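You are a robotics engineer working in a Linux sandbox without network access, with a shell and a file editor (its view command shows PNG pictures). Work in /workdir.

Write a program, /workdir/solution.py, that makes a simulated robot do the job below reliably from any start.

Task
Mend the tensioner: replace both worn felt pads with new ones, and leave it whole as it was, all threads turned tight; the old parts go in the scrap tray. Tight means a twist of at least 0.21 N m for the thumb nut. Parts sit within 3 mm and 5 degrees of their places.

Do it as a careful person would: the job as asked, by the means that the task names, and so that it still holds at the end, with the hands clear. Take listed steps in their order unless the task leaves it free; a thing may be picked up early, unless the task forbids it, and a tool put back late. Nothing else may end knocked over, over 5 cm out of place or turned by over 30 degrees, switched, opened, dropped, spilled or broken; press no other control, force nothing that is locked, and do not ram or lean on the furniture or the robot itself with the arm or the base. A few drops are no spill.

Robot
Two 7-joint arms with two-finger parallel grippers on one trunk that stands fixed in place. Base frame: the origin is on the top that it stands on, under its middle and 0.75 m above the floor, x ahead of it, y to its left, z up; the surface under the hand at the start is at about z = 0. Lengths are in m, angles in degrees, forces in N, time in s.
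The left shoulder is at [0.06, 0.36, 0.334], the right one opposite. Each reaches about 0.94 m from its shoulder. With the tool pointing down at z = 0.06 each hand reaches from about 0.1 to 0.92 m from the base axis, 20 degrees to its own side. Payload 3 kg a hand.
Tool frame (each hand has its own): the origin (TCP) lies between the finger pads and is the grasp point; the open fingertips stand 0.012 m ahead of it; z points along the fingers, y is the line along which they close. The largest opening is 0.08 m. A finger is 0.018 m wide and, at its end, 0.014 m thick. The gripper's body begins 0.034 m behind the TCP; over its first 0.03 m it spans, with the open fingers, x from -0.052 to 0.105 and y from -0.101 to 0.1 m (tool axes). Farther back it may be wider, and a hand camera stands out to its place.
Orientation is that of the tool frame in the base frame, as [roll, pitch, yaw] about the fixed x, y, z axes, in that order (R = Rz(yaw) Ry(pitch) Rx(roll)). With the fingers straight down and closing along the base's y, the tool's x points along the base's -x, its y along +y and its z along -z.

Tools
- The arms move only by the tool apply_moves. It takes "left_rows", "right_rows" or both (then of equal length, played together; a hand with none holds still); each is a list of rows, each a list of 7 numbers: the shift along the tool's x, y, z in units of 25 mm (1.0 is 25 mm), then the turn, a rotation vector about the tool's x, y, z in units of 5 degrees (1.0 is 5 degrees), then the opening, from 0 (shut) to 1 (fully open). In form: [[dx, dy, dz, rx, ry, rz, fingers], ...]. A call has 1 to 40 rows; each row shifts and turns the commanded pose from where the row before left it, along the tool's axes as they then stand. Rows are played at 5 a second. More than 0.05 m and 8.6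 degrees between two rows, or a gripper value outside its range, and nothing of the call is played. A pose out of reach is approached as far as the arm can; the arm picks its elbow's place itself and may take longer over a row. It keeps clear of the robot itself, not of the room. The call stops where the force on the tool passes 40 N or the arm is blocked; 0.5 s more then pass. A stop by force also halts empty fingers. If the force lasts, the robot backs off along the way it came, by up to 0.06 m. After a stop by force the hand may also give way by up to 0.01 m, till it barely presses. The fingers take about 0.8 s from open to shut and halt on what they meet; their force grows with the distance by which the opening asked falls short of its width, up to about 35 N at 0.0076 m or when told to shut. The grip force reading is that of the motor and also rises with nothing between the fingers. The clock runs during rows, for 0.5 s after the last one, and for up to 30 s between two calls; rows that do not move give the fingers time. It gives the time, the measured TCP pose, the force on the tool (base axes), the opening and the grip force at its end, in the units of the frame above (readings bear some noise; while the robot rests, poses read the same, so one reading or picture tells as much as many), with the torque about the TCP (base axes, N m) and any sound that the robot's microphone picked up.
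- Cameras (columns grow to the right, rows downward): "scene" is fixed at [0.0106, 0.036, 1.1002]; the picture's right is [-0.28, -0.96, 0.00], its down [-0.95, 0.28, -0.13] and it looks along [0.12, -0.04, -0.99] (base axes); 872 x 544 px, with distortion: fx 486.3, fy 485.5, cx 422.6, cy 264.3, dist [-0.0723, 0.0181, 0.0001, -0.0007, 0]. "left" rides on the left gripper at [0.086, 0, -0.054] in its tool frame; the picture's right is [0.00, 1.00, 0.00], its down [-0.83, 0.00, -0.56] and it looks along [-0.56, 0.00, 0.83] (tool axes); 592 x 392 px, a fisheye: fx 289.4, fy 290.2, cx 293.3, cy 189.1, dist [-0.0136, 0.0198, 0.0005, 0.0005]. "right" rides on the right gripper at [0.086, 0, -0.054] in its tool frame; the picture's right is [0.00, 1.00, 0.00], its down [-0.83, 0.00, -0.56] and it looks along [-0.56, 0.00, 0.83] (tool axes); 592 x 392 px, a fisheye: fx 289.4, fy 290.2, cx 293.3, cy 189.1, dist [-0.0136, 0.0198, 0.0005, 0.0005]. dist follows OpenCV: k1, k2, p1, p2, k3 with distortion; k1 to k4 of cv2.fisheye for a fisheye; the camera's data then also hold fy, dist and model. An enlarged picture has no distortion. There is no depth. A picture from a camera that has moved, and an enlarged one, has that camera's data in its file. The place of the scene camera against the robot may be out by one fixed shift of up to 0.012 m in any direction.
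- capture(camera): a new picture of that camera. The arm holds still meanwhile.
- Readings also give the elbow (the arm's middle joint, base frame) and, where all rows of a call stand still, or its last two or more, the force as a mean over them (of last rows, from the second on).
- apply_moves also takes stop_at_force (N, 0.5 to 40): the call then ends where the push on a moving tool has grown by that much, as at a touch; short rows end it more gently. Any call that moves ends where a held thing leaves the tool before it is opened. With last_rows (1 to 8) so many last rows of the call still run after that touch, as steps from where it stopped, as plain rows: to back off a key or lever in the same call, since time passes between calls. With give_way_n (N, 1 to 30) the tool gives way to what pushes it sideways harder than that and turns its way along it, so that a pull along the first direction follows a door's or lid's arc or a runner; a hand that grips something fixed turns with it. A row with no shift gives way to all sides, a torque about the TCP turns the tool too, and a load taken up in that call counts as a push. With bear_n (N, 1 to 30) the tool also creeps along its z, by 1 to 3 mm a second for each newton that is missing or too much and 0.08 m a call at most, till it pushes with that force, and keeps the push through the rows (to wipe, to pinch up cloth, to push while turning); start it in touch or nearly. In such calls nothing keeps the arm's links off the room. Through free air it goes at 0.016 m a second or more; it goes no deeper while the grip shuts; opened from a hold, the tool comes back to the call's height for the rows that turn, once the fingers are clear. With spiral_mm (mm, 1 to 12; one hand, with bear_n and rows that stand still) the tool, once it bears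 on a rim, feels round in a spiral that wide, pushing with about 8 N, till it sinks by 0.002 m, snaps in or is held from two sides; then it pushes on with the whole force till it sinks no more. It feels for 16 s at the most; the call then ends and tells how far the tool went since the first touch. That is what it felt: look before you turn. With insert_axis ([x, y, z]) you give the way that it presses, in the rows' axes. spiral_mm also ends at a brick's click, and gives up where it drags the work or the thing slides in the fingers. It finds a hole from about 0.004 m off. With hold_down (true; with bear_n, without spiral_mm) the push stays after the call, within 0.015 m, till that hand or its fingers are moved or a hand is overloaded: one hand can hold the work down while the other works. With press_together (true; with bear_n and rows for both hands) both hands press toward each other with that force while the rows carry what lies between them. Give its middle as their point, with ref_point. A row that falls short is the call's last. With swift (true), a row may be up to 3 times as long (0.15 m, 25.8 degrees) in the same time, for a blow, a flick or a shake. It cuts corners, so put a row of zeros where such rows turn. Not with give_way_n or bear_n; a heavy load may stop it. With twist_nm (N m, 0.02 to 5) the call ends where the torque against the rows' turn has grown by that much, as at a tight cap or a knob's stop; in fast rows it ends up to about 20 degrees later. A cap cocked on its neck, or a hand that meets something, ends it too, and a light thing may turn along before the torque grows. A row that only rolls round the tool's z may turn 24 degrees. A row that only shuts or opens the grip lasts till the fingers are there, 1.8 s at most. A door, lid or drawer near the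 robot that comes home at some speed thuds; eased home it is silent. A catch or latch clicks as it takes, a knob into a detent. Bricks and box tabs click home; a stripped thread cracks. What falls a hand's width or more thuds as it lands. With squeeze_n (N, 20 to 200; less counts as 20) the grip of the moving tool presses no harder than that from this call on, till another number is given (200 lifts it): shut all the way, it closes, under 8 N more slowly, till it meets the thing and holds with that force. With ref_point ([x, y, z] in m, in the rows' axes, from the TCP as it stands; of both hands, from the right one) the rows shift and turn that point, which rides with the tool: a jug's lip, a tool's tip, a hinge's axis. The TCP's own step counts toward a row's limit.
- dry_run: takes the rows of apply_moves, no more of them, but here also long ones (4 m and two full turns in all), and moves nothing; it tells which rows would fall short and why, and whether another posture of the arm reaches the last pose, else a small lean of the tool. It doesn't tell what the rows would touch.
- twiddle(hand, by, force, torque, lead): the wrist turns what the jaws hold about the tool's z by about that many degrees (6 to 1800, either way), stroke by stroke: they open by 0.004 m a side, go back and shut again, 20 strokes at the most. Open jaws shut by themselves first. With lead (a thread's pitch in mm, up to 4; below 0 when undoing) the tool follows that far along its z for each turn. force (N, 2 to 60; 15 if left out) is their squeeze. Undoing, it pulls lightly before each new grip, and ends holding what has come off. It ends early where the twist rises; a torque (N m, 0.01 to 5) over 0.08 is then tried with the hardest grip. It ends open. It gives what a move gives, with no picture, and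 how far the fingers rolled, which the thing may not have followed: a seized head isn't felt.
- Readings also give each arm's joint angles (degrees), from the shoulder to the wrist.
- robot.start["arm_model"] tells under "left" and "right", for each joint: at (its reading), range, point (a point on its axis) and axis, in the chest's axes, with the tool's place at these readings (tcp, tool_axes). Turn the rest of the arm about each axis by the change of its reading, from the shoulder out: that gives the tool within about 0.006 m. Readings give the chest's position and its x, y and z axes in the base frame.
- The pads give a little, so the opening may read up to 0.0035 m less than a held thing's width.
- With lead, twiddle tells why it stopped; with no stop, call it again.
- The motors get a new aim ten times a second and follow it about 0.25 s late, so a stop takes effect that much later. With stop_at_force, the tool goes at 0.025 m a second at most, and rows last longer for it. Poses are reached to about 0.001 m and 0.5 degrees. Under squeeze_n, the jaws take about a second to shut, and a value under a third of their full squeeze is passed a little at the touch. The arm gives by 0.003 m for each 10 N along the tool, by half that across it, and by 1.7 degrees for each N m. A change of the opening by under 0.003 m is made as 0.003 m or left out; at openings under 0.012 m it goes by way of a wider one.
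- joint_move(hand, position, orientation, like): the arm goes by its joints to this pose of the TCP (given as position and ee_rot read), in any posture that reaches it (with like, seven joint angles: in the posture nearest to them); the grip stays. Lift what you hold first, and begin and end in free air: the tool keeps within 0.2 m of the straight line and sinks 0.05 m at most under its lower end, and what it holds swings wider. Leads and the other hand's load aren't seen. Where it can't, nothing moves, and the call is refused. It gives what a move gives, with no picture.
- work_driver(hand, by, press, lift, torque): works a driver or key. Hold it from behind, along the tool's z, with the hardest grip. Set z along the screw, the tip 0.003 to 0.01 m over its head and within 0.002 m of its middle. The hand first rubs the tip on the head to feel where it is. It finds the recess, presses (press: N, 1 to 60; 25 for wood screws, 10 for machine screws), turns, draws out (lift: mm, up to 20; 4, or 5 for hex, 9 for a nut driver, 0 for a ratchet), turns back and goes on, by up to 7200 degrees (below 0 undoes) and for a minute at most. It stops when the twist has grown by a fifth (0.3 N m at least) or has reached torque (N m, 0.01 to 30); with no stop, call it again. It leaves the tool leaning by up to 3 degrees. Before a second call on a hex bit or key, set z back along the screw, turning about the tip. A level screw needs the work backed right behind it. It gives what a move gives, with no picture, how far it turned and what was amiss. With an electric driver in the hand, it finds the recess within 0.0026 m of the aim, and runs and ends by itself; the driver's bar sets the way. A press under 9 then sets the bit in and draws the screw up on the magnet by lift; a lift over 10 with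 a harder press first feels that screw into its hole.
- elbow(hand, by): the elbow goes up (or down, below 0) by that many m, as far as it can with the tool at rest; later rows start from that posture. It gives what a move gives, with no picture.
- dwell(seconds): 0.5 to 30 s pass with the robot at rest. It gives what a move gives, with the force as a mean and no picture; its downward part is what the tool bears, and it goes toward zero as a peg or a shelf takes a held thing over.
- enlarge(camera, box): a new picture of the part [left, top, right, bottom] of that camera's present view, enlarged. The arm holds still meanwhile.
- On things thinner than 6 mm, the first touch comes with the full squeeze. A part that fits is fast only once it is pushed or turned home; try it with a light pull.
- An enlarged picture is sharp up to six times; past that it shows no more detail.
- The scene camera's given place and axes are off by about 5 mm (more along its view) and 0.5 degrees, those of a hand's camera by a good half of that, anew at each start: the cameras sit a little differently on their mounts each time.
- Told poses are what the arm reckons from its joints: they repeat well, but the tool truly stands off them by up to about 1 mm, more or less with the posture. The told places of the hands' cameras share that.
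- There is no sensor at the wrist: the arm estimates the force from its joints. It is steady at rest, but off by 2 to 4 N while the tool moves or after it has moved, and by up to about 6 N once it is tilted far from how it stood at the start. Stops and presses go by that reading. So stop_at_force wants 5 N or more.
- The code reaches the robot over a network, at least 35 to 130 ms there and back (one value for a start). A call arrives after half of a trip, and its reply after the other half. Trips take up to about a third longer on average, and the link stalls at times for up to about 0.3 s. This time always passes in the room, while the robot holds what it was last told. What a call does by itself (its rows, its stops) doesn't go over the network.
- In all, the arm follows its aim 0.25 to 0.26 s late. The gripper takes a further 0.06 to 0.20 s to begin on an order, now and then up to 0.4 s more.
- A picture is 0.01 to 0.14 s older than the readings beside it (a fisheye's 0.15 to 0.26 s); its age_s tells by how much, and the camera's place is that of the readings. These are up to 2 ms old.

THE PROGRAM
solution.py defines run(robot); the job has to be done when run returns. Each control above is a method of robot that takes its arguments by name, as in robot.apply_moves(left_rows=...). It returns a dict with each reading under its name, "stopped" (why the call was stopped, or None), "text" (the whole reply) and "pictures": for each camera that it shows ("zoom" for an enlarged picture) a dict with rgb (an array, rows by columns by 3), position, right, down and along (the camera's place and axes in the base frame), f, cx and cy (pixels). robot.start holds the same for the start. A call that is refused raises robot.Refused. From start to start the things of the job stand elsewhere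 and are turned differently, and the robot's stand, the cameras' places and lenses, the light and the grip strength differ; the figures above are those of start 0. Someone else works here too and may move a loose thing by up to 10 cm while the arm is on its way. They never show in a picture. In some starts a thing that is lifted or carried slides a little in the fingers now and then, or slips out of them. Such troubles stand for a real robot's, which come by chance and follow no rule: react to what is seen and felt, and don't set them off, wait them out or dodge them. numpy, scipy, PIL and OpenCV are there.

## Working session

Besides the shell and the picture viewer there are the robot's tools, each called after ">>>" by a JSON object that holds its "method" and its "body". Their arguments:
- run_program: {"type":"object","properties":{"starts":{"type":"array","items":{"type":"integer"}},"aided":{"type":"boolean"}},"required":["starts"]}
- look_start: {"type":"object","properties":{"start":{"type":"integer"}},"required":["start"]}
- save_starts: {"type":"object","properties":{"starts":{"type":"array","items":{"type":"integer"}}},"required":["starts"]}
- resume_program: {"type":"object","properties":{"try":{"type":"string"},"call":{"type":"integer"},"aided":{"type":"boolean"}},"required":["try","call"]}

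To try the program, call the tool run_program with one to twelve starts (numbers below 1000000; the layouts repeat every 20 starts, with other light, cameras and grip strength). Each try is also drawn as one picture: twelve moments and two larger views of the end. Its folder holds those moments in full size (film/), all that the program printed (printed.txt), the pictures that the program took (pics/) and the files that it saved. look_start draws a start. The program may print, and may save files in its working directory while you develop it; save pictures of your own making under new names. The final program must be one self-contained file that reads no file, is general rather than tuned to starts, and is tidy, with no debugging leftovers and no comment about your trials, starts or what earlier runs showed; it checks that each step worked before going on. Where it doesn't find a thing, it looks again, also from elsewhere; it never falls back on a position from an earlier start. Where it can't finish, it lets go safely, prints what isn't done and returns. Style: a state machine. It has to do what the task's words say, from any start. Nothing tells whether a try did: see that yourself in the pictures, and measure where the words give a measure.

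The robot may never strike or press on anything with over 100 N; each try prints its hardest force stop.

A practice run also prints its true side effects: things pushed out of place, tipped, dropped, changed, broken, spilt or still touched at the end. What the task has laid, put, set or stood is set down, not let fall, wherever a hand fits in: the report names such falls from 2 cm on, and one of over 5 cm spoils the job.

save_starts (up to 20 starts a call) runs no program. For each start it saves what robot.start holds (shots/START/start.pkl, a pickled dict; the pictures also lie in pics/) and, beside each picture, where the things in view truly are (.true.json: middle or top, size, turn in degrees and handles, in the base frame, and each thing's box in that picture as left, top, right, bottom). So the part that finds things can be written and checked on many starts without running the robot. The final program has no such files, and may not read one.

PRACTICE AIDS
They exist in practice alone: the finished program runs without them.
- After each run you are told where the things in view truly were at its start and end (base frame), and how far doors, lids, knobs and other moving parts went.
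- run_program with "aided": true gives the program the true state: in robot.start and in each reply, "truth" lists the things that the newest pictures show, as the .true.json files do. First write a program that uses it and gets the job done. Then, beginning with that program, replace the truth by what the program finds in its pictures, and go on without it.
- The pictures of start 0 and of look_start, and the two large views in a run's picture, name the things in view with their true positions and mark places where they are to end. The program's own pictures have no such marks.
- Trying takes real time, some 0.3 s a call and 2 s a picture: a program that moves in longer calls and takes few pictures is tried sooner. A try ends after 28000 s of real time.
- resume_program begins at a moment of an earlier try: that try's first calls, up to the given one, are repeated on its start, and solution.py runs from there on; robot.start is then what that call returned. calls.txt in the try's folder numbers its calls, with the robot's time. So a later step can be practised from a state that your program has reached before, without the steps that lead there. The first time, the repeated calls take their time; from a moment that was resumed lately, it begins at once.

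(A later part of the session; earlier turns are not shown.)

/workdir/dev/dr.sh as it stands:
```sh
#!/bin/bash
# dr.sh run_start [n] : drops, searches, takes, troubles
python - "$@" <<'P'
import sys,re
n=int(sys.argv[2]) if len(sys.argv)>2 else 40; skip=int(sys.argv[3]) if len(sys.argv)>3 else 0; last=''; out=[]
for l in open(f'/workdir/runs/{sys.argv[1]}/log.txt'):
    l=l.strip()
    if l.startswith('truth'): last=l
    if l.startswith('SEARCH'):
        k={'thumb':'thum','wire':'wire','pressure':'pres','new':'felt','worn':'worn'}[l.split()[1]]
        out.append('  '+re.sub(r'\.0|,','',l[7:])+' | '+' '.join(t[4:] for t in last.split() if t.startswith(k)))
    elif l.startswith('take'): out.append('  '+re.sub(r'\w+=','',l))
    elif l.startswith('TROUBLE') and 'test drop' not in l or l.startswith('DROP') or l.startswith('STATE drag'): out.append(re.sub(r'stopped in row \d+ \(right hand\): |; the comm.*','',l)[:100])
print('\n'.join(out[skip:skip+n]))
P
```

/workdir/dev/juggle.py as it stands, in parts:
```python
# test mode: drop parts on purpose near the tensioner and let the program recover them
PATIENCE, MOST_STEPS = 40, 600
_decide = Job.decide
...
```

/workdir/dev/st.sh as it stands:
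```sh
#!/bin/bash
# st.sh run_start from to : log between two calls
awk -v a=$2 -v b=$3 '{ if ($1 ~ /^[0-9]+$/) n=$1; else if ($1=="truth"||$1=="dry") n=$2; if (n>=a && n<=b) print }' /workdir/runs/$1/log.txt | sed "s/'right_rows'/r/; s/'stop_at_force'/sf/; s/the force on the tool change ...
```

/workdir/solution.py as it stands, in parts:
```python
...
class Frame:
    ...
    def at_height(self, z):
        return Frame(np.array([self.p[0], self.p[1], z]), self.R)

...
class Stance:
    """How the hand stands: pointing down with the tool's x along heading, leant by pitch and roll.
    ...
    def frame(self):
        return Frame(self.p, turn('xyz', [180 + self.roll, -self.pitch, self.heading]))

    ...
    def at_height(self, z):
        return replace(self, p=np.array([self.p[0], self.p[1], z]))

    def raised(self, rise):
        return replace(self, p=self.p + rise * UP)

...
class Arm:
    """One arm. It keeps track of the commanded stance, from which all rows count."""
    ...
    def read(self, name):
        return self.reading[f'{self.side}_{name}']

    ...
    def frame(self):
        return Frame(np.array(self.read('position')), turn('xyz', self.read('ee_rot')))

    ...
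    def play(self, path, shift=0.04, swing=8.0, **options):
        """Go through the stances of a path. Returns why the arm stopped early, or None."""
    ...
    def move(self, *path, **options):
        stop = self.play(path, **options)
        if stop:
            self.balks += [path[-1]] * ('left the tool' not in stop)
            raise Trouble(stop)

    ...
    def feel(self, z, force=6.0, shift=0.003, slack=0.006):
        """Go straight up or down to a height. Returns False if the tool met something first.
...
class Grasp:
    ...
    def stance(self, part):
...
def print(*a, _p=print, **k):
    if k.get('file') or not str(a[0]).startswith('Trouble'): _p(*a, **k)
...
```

```bash
cd /workdir/dev; tail -12 ../runs/027_start427/log.txt | cut -c1-200; tail -3 ../runs/027_start427/printed.txt | cut -c1-200; for s in 420 421 427 424; do echo == $s; ./dr.sh 027_start$s 22 | cut -c1-150; done
```

```text
   3846 t4879.7 {'right_rows': 10} [183.2, 72.2, 150.2] [179.9, -0.1, -121.8] F [-1.0, -0.7, -2.1] Mz 0.12 op 0.0798 0.2  
   3847 t4880.5 {'right_rows': 1} [183.2, 72.1, 150.1] [179.9, -0.1, -121.8] F [-0.9, -0.9, -1.8] Mz 0.11 op 0.0798 0.0  
   truth 3848 felt[113,161,5]/125.0/0 felt[304,252,5]/-143.0/0 pres[170,108,4]/-84.0/0 wire[390,-240,4]/90.0/0 thum[255,-79,8]/166.0/0 thum[140,65,8]/116.0/0 worn[199,98,17]/-105.0/0 worn[258,-188,9]/
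   3850 t4882.8 {'right_rows': 8} [213.5, 71.7, 150.0] [179.8, -0.2, -61.5] F [-1.1, -0.5, -0.4] Mz 0.15 op 0.0798 0.0  
   3851 t4883.6 {'right_rows': 1} [213.5, 71.6, 150.0] [179.8, -0.2, -61.8] F [-1.1, -0.6, -0.6] Mz 0.16 op 0.0798 0.1  
   truth 3852 felt[113,161,5]/125.0/0 felt[304,252,5]/-143.0/0 pres[170,108,4]/-84.0/0 wire[390,-240,4]/90.0/0 thum[255,-79,8]/166.0/0 thum[140,65,8]/116.0/0 worn[199,98,17]/-105.0/0 worn[258,-188,9]/
   3854 t4886.0 {'right_rows': 8} [229.8, 97.0, 149.9] [179.8, 0.0, -1.6] F [-1.2, -1.5, -1.0] Mz 0.17 op 0.0798 0.0  
   3855 t4886.8 {'right_rows': 1} [229.8, 97.0, 149.8] [179.8, 0.0, -1.8] F [-1.0, -1.7, -1.0] Mz 0.16 op 0.0798 0.1  
   truth 3856 felt[113,161,5]/125.0/0 felt[304,252,5]/-143.0/0 pres[170,108,4]/-84.0/0 wire[390,-240,4]/90.0/0 thum[255,-79,8]/166.0/0 thum[140,65,8]/116.0/0 worn[199,98,17]/-105.0/0 worn[258,-188,9]/
   3858 t4889.2 {'right_rows': 8} [215.3, 123.0, 150.2] [179.9, 0.3, 58.3] F [-1.5, -1.1, -0.5] Mz 0.13 op 0.0798 0.0  
   3859 t4889.9 {'right_rows': 1} [215.3, 122.9, 150.1] [-180.0, 0.3, 58.0] F [-1.4, -1.0, -0.5] Mz 0.13 op 0.0798 0.1  
   truth 3860 felt[113,161,5]/125.0/0 felt[304,252,5]/-143.0/0 pres[170,108,4]/-84.0/0 wire[390,-240,4]/90.0/0 thum[255,-79,8]/166.0/0 thum[140,65,8]/116.0/0 worn[199,98,17]/-105.0/0 worn[258,-188,9]/
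== 420
  take thumb nut tilt 0 Grasp(0, 0, 0, 0, 0, 0.016)
DROP thumb nut 83 far 44 side 26
  thumb nut [93 97 101 105 109] sure 0.68 [129 107 9] tilt 177 bearing -132 | [287,112,72]/-90.0/0 [130,107,8]/23.0/180
  thumb nut [113 117 121 125 129] sure 0.65 [129 106 9] tilt 176 bearing 130 | [287,112,72]/-90.0/0 [130,107,8]/23.0/180
  take thumb nut tilt 180 Grasp(0, 0, -25, 300, -0.002, 0.016)
TROUBLE set_aside 139 there is no room for the hand
TROUBLE set_aside 144 there is no room for the hand
TROUBLE set_aside 149 there is no room for the hand
TROUBLE set_aside 154 there is no room for the hand
TROUBLE set_aside 159 there is no room for the hand
TROUBLE set_aside 164 there is no room for the hand
TROUBLE set_aside 169 there is no room for the hand
TROUBLE set_aside 174 there is no room for the hand
TROUBLE set_aside 179 there is no room for the hand
TROUBLE set_aside 184 there is no room for the hand
TROUBLE set_aside 189 there is no room for the hand
TROUBLE set_aside 194 there is no room for the hand
TROUBLE set_aside 199 there is no room for the hand
TROUBLE set_aside 204 there is no room for the hand
TROUBLE set_aside 209 there is no room for the hand
TROUBLE set_aside 214 there is no room for the hand
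TROUBLE set_aside 219 there is no room for the hand
== 421
  take thumb nut tilt 0 Grasp(0, 0, 0, 0, 0, 0.016)
DROP thumb nut 84 far 18 side -29
  thumb nut [94 98 102 106 110] sure 0.56 [267 -47 72] tilt 2 bearing -74 | [287,12,72]/-90.0/0 [268,-48,72]/179.0/0
  take thumb nut tilt 0 Grasp(0, 0, 0, 45, 0, 0.016)
  take wire guard tilt 0 Grasp(0.0, 0.0, 0.0, 0.0, 0.0, 0.016)
DROP wire guard 185 far 46 side 1
  wire guard [195 199 203 207 211] sure 0.59 [181 -15 17] tilt 12 bearing 128 | [181,-14,16]/-52.0/167
  take wire guard tilt 12 Grasp(-0.012, 0, 0, 180, 0.005, 0.016)
TROUBLE set_aside 225 the force on the tool passed its limit at 40 N (the readings are from after th
  take wire guard tilt 0 Grasp(0, 0, 0, 0, 0, 0.016)
DROP wire guard 255 far 52 side 4
  wire guard [265 269 273 277 281] sure 0.58 [224 -21 12] tilt 171 bearing 104 | [224,-21,11]/-75.0/168
STATE drag call 281 t462 held None ['worn', 'worn', 'pressure'] ['off', 'off'] [-1, -1] loose [('wir
  wire guard [285 289 293 297 301] sure 0.58 [224 -21 11] tilt 9 bearing -76 | [224,-21,11]/-75.0/168
  wire guard [312 316 320 324 328] sure 0.63 [221 5 12] tilt 171 bearing 104 | [220,5,11]/-76.0/169
  take wire guard tilt 9 Grasp(-0.035, 0, 10, 180, -0.004, 0.016)
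TROUBLE fetch 335 the fingers did not shut on the wire guard
  wire guard [343 347 351 355 359] sure 0.60 [210 -0 11] tilt 174 bearing 115 | [210,0,10]/-66.0/172
  take wire guard tilt 6 Grasp(-0.035, 0, 10, 180, 0.005, 0.016)
  take pressure plate tilt 0 Grasp(0.0, 0.0, 0.0, 0.0, 0.0, 0.016)
DROP pressure plate 389 far 54 side -7
  pressure plate [399 403 407 411 415] sure 0.53 [233 -23 10] tilt 160 bearing 90 | [287,-20,52]/-90.0/0
== 427
  take thumb nut tilt 0 Grasp(0, 0, 0, 0, 0, 0.016)
DROP thumb nut 83 far 58 side -26
  thumb nut [93 97 101 105 109] sure 0.60 [178 56 9] tilt 7 bearing -109 | [237,112,72]/-90.0/0 [178,55,8]/149.0/0
  take wire guard tilt 0 Grasp(0.0, 0.0, 0.0, 0.0, 0.0, 0.016)
DROP wire guard 170 far 8 side -9
  wire guard [180 184 188 192 196] sure 0.65 [128 98 12] tilt 172 bearing -123 | [129,98,10]/-122.0/7
  wire guard [200 204 208 212 216] sure 0.63 [128 98 12] tilt 8 bearing 58 | [129,98,10]/-122.0/7
  take wire guard tilt 8 Grasp(-0.012, -15, 0, 0, 0.005, 0.016)
  take wire guard tilt 0 Grasp(0, 0, 0, 0, 0, 0.016)
DROP wire guard 250 far 52 side -0
  wire guard [260 264 268 272 276] sure 0.66 [185 83 20] tilt 3 bearing -84 | [186,83,19]/96.0/3
STATE drag call 276 t438 held None ['worn', 'worn', 'pressure'] ['off', 'off'] [-1, -1] loose [('wir
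  wire guard [280 284 288 292 296] sure 0.66 [185 83 20] tilt 3 bearing 96 | [186,83,19]/96.0/3
  wire guard [308 312 316 320 324] sure 0.66 [189 101 20] tilt 177 bearing -84 | [189,101,19]/96.0/3
  take wire guard tilt 0 Grasp(-0.035, 15, 10, 0, 0, 0.016)
TROUBLE set_aside 336 the held thing left the tool
  wire guard [344 348 352 356 360] sure 0.50 [163 146 16] tilt 174 bearing 118 | [163,145,15]/118.0/1
  wire guard [364 368 372 376 380] sure 0.65 [163 146 16] tilt 178 bearing 118 | [163,145,15]/118.0/1
  take wire guard tilt 0 Grasp(0, 0, 0, 180, 0, 0.016)
  take pressure plate tilt 0 Grasp(0.0, 0.0, 0.0, 0.0, 0.0, 0.016)
DROP pressure plate 410 far 43 side 8
  pressure plate [420 424 428 432 436] sure 0.62 [192 119 16] tilt 21 bearing 102 | [193,119,14]/-78.0/23
== 424
  take thumb nut tilt 0 Grasp(0, 0, 0, 0, 0, 0.016)
DROP thumb nut 83 far 57 side 39
  thumb nut [93 97 101 105 109] sure 0.64 [178 171 7] tilt 1 bearing -35 | [237,162,72]/-90.0/0 [178,171,8]/164.0/0
  take wire guard tilt 0 Grasp(0.0, 0.0, 0.0, 0.0, 0.0, 0.016)
DROP wire guard 169 far 8 side -1
  wire guard [179 183 187 191 195] sure 0.62 [227 129 76] tilt 18 bearing -73 | [228,128,76]/-73.0/18
  take wire guard tilt 18 Grasp(0, 0, 0, 0, 0.005, 0.016)
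  take wire guard tilt 0 Grasp(0, 0, 0, 0, 0, 0.016)
DROP wire guard 230 far 37 side -10
  wire guard [240 244 248 252 256] sure 0.59 [189 99 13] tilt 159 bearing -93 | [189,99,13]/-93.0/22
  take wire guard tilt 21 Grasp(0.035, 0, -10, 0, -0.004, 0.016)
TROUBLE fetch 262 the fingers did not shut on the wire guard
  wire guard [270 274 278 282 286] sure 0.68 [167 103 4] tilt 0 bearing 94 | [167,102,4]/-86.0/0
  take pressure plate tilt 0 Grasp(0.0, 0.0, 0.0, 0.0, 0.0, 0.016)
DROP pressure plate 299 far 5 side -0
  pressure plate [309 313 317 321 325] sure 0.55 [227 128 76] tilt 18 bearing 108 | [228,128,76]/-72.0/18
  take pressure plate tilt 18 Grasp(0, 0, 0, 180, 0.005, 0.016)
TROUBLE set_aside 339 the force on the tool passed its limit at 40 N (the readings are from after th
  take pressure plate tilt 0 Grasp(0, 0, 0, 0, 0, 0.016)
DROP pressure plate 372 far 14 side -14
  pressure plate [382 386 390 394 398] sure 0.48 [125 140 13] tilt 1 bearing 130 | [126,140,10]/-51.0/8
  pressure plate [402 406 410 414 418] sure 0.45 [127 142 14] tilt 3 bearing -54 | [126,140,10]/-51.0/8
```

```bash
cd /workdir/dev; sed -i 's/^PATIENCE, MOST_STEPS = 40, 600/PATIENCE, MOST_STEPS = 22, 220/' juggle.py; ./dr.sh 027_start421 34 22 | cut -c1-130; echo; ./dr.sh 027_start427 30 22 | cut -c1-130
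```

```text
STATE drag call 415 t636 held None ['worn', 'worn'] ['off', 'off'] [-1, -1] loose [('pressure plate'
  pressure plate [419 423 427 431 435] sure 0.54 [233 -24 11] tilt 159 bearing -90 | [287,-20,52]/-90.0/0
  pressure plate [446 450 454 458 462] sure 0.59 [227 -6 5] tilt 1 bearing 90 | [287,-20,52]/-90.0/0
STATE drag call 462 t697 held None ['worn', 'worn'] ['off', 'off'] [-1, -1] loose [('pressure plate'
  pressure plate [466 470 474 478 482] sure 0.61 [228 -6 4] tilt 0 bearing -90 | [287,-20,52]/-90.0/0
  pressure plate [493 497 501 505 509] sure 0.59 [227 -4 4] tilt 178 bearing 90 | [287,-20,52]/-90.0/0
STATE drag call 509 t755 held None ['worn', 'worn'] ['off', 'off'] [-1, -1] loose [('pressure plate'
  pressure plate [513 517 521 525 529] sure 0.62 [227 -4 5] tilt 180 bearing -90 | [287,-20,52]/-90.0/0
  pressure plate [540 544 548 552 556] sure 0.61 [227 -4 4] tilt 180 bearing -90 | [287,-20,52]/-90.0/0
STATE drag call 556 t813 held None ['worn', 'worn'] ['off', 'off'] [-1, -1] loose [('pressure plate'
  pressure plate [560 564 568 572 576] sure 0.63 [227 -4 4] tilt 1 bearing -90 | [287,-20,52]/-90.0/0
  pressure plate [587 591 595 599 603] sure 0.61 [227 -5 4] tilt 1 bearing -90 | [287,-20,52]/-90.0/0
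STATE drag call 603 t869 held None ['worn', 'worn'] ['off', 'off'] [-1, -1] loose [('pressure plate'
  pressure plate [607 611 615 619 623] sure 0.63 [227 -4 5] tilt 0 bearing 90 | [287,-20,52]/-90.0/0
  pressure plate [634 638 642 646 650] sure 0.61 [226 -3 5] tilt 176 bearing -90 | [287,-20,52]/-90.0/0
STATE drag call 650 t924 held None ['worn', 'worn'] ['off', 'off'] [-1, -1] loose [('pressure plate'
  pressure plate [654 658 662 666 670] sure 0.62 [226 -4 4] tilt 180 bearing -90 | [287,-20,52]/-90.0/0
  pressure plate [681 685 689 693 697] sure 0.60 [226 -3 4] tilt 1 bearing -90 | [287,-20,52]/-90.0/0
STATE drag call 697 t982 held None ['worn', 'worn'] ['off', 'off'] [-1, -1] loose [('pressure plate'
  pressure plate [701 705 709 713 717] sure 0.63 [226 -3 5] tilt 180 bearing -90 | [287,-20,52]/-90.0/0
  pressure plate [728 732 736 740 744] sure 0.61 [226 -3 5] tilt 1 bearing -90 | [287,-20,52]/-90.0/0
STATE drag call 744 t1042 held None ['worn', 'worn'] ['off', 'off'] [-1, -1] loose [('pressure plate
  pressure plate [748 752 756 760 764] sure 0.62 [226 -2 5] tilt 1 bearing 90 | [287,-20,52]/-90.0/0
  pressure plate [775 779 783 787 791] sure 0.63 [226 -2 5] tilt 179 bearing 90 | [287,-20,52]/-90.0/0
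STATE drag call 791 t1099 held None ['worn', 'worn'] ['off', 'off'] [-1, -1] loose [('pressure plate
  pressure plate [795 799 803 807 811] sure 0.63 [226 -3 5] tilt 180 bearing 90 | [287,-20,52]/-90.0/0
  pressure plate [822 826 830 834 838] sure 0.63 [226 -3 5] tilt 2 bearing -90 | [287,-20,52]/-90.0/0
STATE drag call 838 t1157 held None ['worn', 'worn'] ['off', 'off'] [-1, -1] loose [('pressure plate
  pressure plate [842 846 850 854 858] sure 0.62 [226 -3 5] tilt 3 bearing 90 | [287,-20,52]/-90.0/0
  pressure plate [869 873 877 881 885] sure 0.62 [225 -2 5] tilt 179 bearing 90 | [287,-20,52]/-90.0/0
STATE drag call 885 t1216 held None ['worn', 'worn'] ['off', 'off'] [-1, -1] loose [('pressure plate
  pressure plate [889 893 897 901 905] sure 0.62 [225 -2 5] tilt 1 bearing -90 | [287,-20,52]/-90.0/0
  pressure plate [916 920 924 928 932] sure 0.64 [225 -2 5] tilt 2 bearing 90 | [287,-20,52]/-90.0/0
STATE drag call 932 t1274 held None ['worn', 'worn'] ['off', 'off'] [-1, -1] loose [('pressure plate

  take pressure plate tilt 21 Grasp(0, 30, 19, 180, 0, 0.016)
TROUBLE fetch 441 the fingers did not shut on the pressure plate
  pressure plate [449 453 457 461 465] sure 0.35 [171 114 9] tilt 7 bearing 94 | [170,108,4]/-84.0/0
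TROUBLE search 465 the pressure plate is not near where it was
  take worn pad tilt 0 Grasp(0.0, 0.0, 0.0, 0.0, 0.0, 0.016)
DROP worn pad 484 far 13 side -2
  worn pad [494 498 502 506 510] sure 0.63 [164 92 19] tilt 174 bearing 79 | [237,79,33]/-90.0/0 [164,92,19]/-101.0/7
  take worn pad tilt 6 Grasp(0.024, -30, 0, 180, 0, 0.016)
  take worn pad tilt 0 Grasp(0.0, 0.0, 0.0, 0.0, 0.0, 0.016)
DROP worn pad 542 far 37 side 10
  worn pad [552 556 560 564 568] sure 0.62 [200 90 19] tilt 176 bearing -102 | [200,90,17]/-102.0/0 [258,-188,9]/2.0/0
STATE drag call 568 t813 held None [] ['off', 'off'] [-1, -1] loose [('worn pad', [200.0, 90.0]), ('
  worn pad [572 576 580 584 588] sure 0.62 [200 90 19] tilt 177 bearing -102 | [200,90,17]/-102.0/0 [258,-188,9]/2.0/0
  worn pad [599 603 607 611 615] sure 0.63 [200 90 18] tilt 3 bearing 78 | [201,90,17]/-102.0/0 [258,-188,9]/2.0/0
STATE drag call 615 t870 held None [] ['off', 'off'] [-1, -1] loose [('worn pad', [200.0, 90.0]), ('
  worn pad [619 623 627 631 635] sure 0.63 [200 89 19] tilt 177 bearing -102 | [201,90,17]/-102.0/0 [258,-188,9]/2.0/0
  worn pad [645 649 653 657 661] sure 0.61 [200 94 19] tilt 178 bearing -103 | [200,94,17]/-103.0/0 [258,-188,9]/2.0/0
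STATE drag call 661 t927 held None [] ['off', 'off'] [-1, -1] loose [('worn pad', [200.0, 94.0]), ('
  worn pad [665 669 673 677 681] sure 0.61 [199 94 19] tilt 175 bearing -104 | [200,94,17]/-103.0/0 [258,-188,9]/2.0/0
  worn pad [692 696 700 704 708] sure 0.60 [200 94 19] tilt 175 bearing 77 | [200,94,17]/-103.0/0 [258,-188,9]/2.0/0
STATE drag call 708 t984 held None [] ['off', 'off'] [-1, -1] loose [('worn pad', [200.0, 94.0]), ('
  worn pad [712 716 720 724 728] sure 0.61 [200 94 19] tilt 178 bearing 77 | [200,94,17]/-103.0/0 [258,-188,9]/2.0/0
TROUBLE drag 731 the force on the tool passed its limit at 40 N (the readings are from after the sto
  worn pad [739 743 747 751 755] sure 0.62 [200 94 19] tilt 178 bearing -103 | [200,94,17]/-103.0/0 [258,-188,9]/2.0/0
STATE drag call 755 t1043 held None [] ['off', 'off'] [-1, -1] loose [('worn pad', [200.0, 94.0]), (
  worn pad [759 763 767 771 775] sure 0.63 [200 94 19] tilt 178 bearing 77 | [200,94,17]/-103.0/0 [258,-188,9]/2.0/0
  worn pad [786 790 794 798 802] sure 0.56 [199 97 19] tilt 177 bearing -105 | [199,98,17]/-105.0/0 [258,-188,9]/2.0/0
STATE drag call 802 t1102 held None [] ['off', 'off'] [-1, -1] loose [('worn pad', [199.0, 97.0]), (
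  worn pad [806 810 814 818 822] sure 0.58 [199 97 19] tilt 4 bearing 75 | [199,98,17]/-105.0/0 [258,-188,9]/2.0/0
  worn pad [833 837 841 845 849] sure 0.58 [199 98 19] tilt 176 bearing -105 | [199,98,17]/-105.0/0 [258,-188,9]/2.0/0
```

```bash
cd /workdir/dev; ./st.sh 027_start421 482 490 "truth\|see\|STATE\|SEARCH" 200; ./st.sh 027_start421 301 308 "truth\|see\|STATE\|SEARCH" 200;  ./st.sh 027_start427 588 596 "truth\|see\|STATE\|SEARCH" 200; ./st.sh 027_start421 216 226 "truth\|STATE\|SEARCH" 200
```

```text
   484 t730.1 {r: 4} [227.3,-6.1,59.6] [179.8,0.0,154.3] F [-1.2,-1.5,0.2] Mz -0.12 op 0.0 30.6  
   485 t733.8 {r: 16,sf: 6.0} [228.1,-5.6,20.3] [179.7,0.0,154.4] F [-1.5,-1.7,0.5] Mz -0.15 op 0.0 31.4 : TOUCH
   486 t734.8 {r: 3,sf: 6.0} [228.1,-5.7,20.2] [179.8,0.0,154.4] F [-0.5,-1.8,0.9] Mz -0.08 op 0.0 30.6  TOUCH
   487 t736.1 {r: 7,'bear_n': 8} [226.3,-2.0,20.3] [179.9,0.0,154.6] F [-0.8,-0.5,-0.8] Mz -0.33 op 0.0 0.1  the force on the tool passed its limit at 40 N (the reading 
   488 t737.7 {r: 5,sf: 15} [226.4,-1.9,45.6] [179.7,0.1,154.5] F [0.1,-0.9,-2.4] Mz -0.15 op 0.0 0.1  
   489 t739.3 {r: 5} [225.4,-2.5,119.3] [179.8,0.1,154.6] F [0.0,-0.9,-2.3] Mz -0.13 op 0.0 0.1  
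   303 t494.9 {r: 4} [224.0,-20.4,68.5] [-179.9,0.1,153.9] F [0.9,-1.8,0.7] Mz -0.18 op 0.0 30.2  
   304 t498.5 {r: 16,sf: 6.0} [224.1,-19.3,30.5] [-180.0,0.1,154.0] F [-0.4,-0.6,0.6] Mz -0.13 op 0.0 30.7 : TOUCH
   305 t499.5 {r: 3,sf: 6.0} [224.3,-19.1,30.5] [-180.0,0.1,154.0] F [-1.0,-0.8,1.1] Mz -0.17 op 0.0 30.8  TOUCH
   306 t501.5 {r: 7,'bear_n': 8} [220.3,8.7,28.8] [-180.0,0.3,153.9] F [0.3,-4.3,6.0] Mz -0.17 op 0.0 30.5  
   307 t503.1 {r: 5,sf: 15} [219.5,9.7,51.4] [-179.9,0.0,153.9] F [0.7,-1.3,-2.3] Mz -0.14 op 0.0 30.6  
   308 t504.7 {r: 5} [219.8,9.0,118.0] [-180.0,0.1,153.9] F [0.1,-1.5,-1.0] Mz -0.08 op 0.0 30.7  
   590 t845.8 {r: 6} [200.0,89.2,74.5] [-180.0,-0.1,177.8] F [-1.3,-0.1,-0.5] Mz 0.19 op 0.0 34.1  
   591 t849.7 {r: 16,sf: 6.0} [200.6,89.1,33.9] [-180.0,-0.1,177.8] F [-1.1,-0.1,0.0] Mz 0.14 op 0.0 34.4 : TOUCH
   592 t850.7 {r: 3,sf: 6.0} [200.5,89.0,33.9] [-180.0,-0.1,177.8] F [-1.0,-0.1,0.3] Mz 0.09 op 0.0 33.7  TOUCH
   593 t851.8 {r: 13,'bear_n': 8} [200.1,89.7,33.8] [-180.0,-0.1,177.8] F [-1.2,-0.1,1.3] Mz 0.03 op 0.0 0.5  the force on the tool passed its limit at 40 N (the reading 
   594 t853.4 {r: 5,sf: 15} [199.7,89.5,58.3] [-180.0,-0.1,177.8] F [-1.0,-0.9,-2.3] Mz 0.07 op 0.0 0.1  
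   595 t854.9 {r: 5} [200.4,89.3,119.1] [-180.0,-0.1,177.8] F [-1.8,0.8,-2.3] Mz 0.03 op 0.0 0.1  
   216 t389.3 {r: 12,sf: 8} [173.6,-5.9,19.7] [180.0,0.0,-51.6] F [-0.3,-1.4,1.2] Mz -0.03 op 0.06 0.0  
   217 t391.0 {r: 1} [173.3,-5.7,19.7] [180.0,-0.1,-51.6] F [-0.1,-1.5,1.5] Mz -0.03 op 0.043 44.1  
   218 t392.6 {r: 5,sf: 15} [173.5,-5.9,39.4] [180.0,0.0,-51.6] F [-0.3,-0.6,-2.6] Mz -0.11 op 0.043 44.1  
   219 t394.2 {r: 5} [173.6,-6.3,121.0] [179.9,-0.1,-51.6] F [-1.7,-2.1,-1.3] Mz -0.25 op 0.043 43.5  
   220 t395.0 {r: 1} [173.7,-6.0,121.0] [180.0,0.0,-51.6] F [-1.6,-2.3,-1.3] Mz -0.25 op 0.043 43.1  
  see 221 wire guard (179.9 -14.4 121.3|-0.1 -12.4 -51.7) sup 0.91 r1.64 b0.44 g123 groove0.97
  hold True wire guard (10.5 -0.4 5.8|-0.1 -12.4 -0.1)
   223 t399.0 {r: 11} [435.1,-319.1,120.3] [-179.8,12.4,-89.9] F [-0.8,-0.7,-1.2] Mz -0.24 op 0.043 43.9  
   224 t401.1 {r: 4} [435.2,-304.8,49.7] [-179.8,12.4,-89.9] F [-0.2,-0.5,0.5] Mz -0.1 op 0.043 43.5  
   225 t404.4 {r: 13,sf: 6.0} [435.4,-304.6,14.1] [-179.9,12.4,-89.8] F [-0.6,-1.0,0.2] Mz -0.25 op 0.043 43.2 : the force on the tool passed its limit at 40 N (the readin 
TROUBLE set_aside 225 stopped in row 13 (right hand): the force on the tool passed its limit at 40 N (the readings are from after the stop); the commanded pose is now the measured one
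   226 t405.2 {r: 1} [435.2,-304.6,13.9] [-179.9,12.4,-89.9] F [-0.4,-0.7,-0.2] Mz -0.12 op 0.043 43.8  
```

```bash
cd /workdir/dev; ./st.sh 027_start421 372 400 "^   [0-9]\|STATE\|dry" 260 | sed 's/felt\[[^ ]* //g; s/thum[^ ]* //g; s/scra[^ ]*//g' | cut -c1-170; python ov.py /tmp/a.png 3 440 runs/027_start421 399:raw 407:raw 470:raw
```

```text
  see 376 wire guard (300.6 165.2 8.0|0.0 0.0 -89.8) sup 0.96 r1.72 b0.25 g144 groove1.00
  see 380 pressure plate (286.8 -20.3 56.3|-0.0 0.0 -89.8) sup 1.00 r1.32 b0.99 g115 groove1.17
  take pressure plate tilt 0 Grasp(along=0.0,skew=0.0,pitch=0.0,flip=0.0,depth=0.0,play=0.016)
DROP pressure plate 389 far 54 side -7
```

View /tmp/a.png

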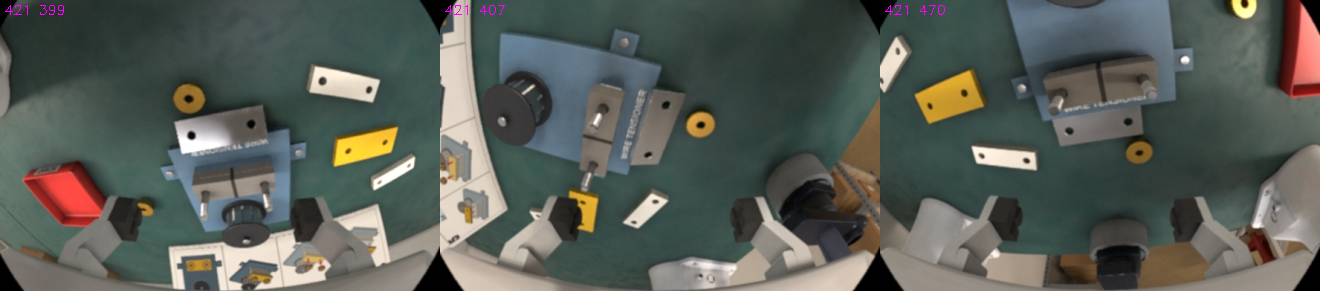

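```bash
cd /workdir/dev; grep "truth \(380\|399\|407\|470\) " ../runs/027_start421/log.txt | cut -c1-330
```

```text
(no output)
```

```bash
cd /workdir/dev; cat src/[0-4]*.py > ../solution.py; cat >> ../solution.py <<'P'
def run(robot):
    arm=Arm(robot,'right'); arm.stance=replace(arm.stance,opening=0.0)
    def tr(name):
        r=robot.capture(camera='right'); return [(np.round(np.array(t['centre'])*1000).tolist(),t['yaw']) for t in r.get('truth') or [] if t['name'].startswith(name) and 'centre' in t]
    def show(tag): print(tag,np.round(arm.frame.p*1000,1),arm.read('contact_force'),(arm.reading['stopped'] or '')[28:70])
    def trial(name,shift,pre):
        print(name,tr(name)); top=arm.stance
        arm.feel(0.012); show('touch'); s=arm.stance
        for k in range(1,int(pre/.0005)+1):
            arm.play([s.raised(-.0005*k)]*2)
            if k%2==0: show('down %.1f'%(k*.5))
        s=arm.stance
        for k in (1,2,3):
            arm.play([replace(s,p=s.p+np.array(shift)*k/3)],0.003,stop_at_force=25); show('drag')
        arm.play([arm.stance.at_height(.12)],0.01); print(name,tr(name))
    trial('pressure',[0,.06,0],.002)
    arm.move(Stance(np.array([.207,.12,.12]),-180,opening=0.),Stance(np.array([.207,.12,.05]),-180,opening=0.))
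    trial('felt',[-.045,0,0],.002)
P
```

```text
(no output)
```

>>> {"method": "resume_program", "body": {"try": "027_start421", "call": 484, "aided": true}}

```text
start 421: the program ran to its end; ended at 765 s after 25 calls; force stops 3, the hardest at 40 N; side effects: none; picture: runs/028_start421/film.png
truly, at the start (base frame, m): felt pad middle [0.374, 0.242, 0.005], turned 108.0 degrees; felt pad middle [0.207, 0.12, 0.005], turned -106.0 degrees; pressure plate middle [0.287, -0.02, 0.052], turned -90.0 degrees; wire guard middle [0.287, -0.02, 0.06], turned -90.0 degrees; thumb nut middle [0.287, 0.012, 0.072], turned -90.0 degrees; thumb nut middle [0.287, -0.052, 0.072], turned -90.0 degrees; worn felt pad middle [0.287, -0.02, 0.033], turned -90.0 degrees; worn felt pad middle [0.287, -0.02, 0.043], turned -90.0 degrees; scrap tray top [0.307, -0.31, 0.004], turned -90.0 degrees; leaflet middle [0.566, 0.032, 0.133], turned -87.0 degrees; stock carton middle [0.647, -0.54, 0.05], turned -87.0 degrees; scrap tray middle [0.307, -0.31, 0.014], turned -90.0 degrees
truly, at the end (base frame, m): 
pressure []
touch [228.2  -5.7  20.1] [-0.3, -1.4, 1.0] ): the force on the tool changed by as muc
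down 1.0 [228.2  -5.7  20.1] [-0.6, -1.7, 3.2] 
down 2.0 [228.2  -5.7  20.1] [-1.0, -2.6, 6.3] 
drag [228.4  -1.7  20.9] [-0.8, -0.9, -0.3] ): the force on the tool passed its limit 
drag [226.7  33.4  20.1] [1.4, -6.8, 7.8] 
drag [225.9  37.5  20.3] [-1.0, -0.9, 1.0] ): the force on the tool passed its limit 
pressure []
felt []
touch [207.8 118.3  21.5] [-1.1, -1.1, 3.3] ): the force on the tool changed by as muc
down 1.0 [207.8 118.2  21.2] [-1.5, -1.9, 5.7] 
down 2.0 [207.8 118.3  21. ] [-1.4, -1.9, 6.2] 
drag [194.8 118.9  21. ] [5.3, -3.0, 7.2] 
drag [178.5 119.1  21.1] [4.5, -1.7, 5.8] 
drag [162.2 118.1  21.2] [2.3, -3.8, 7.5] 
felt []
```

```bash
cd /workdir/runs/028_start421; ls pics | tail -8; python - <<'P'
import cv2,glob,os,numpy as np
fs=sorted(glob.glob('pics/*_right.png'),key=lambda f:int(os.path.basename(f).split('_')[0]))[-4:]
ims=[cv2.resize(cv2.imread(f),None,fx=.75,fy=.75) for f in fs]
cv2.imwrite('/tmp/a.png',np.vstack([np.hstack(ims[:2]),np.hstack(ims[2:])]))
P
```

```text
536_right.json
536_right.png
548_right.json
548_right.png
550_right.json
550_right.png
561_right.json
561_right.png
```

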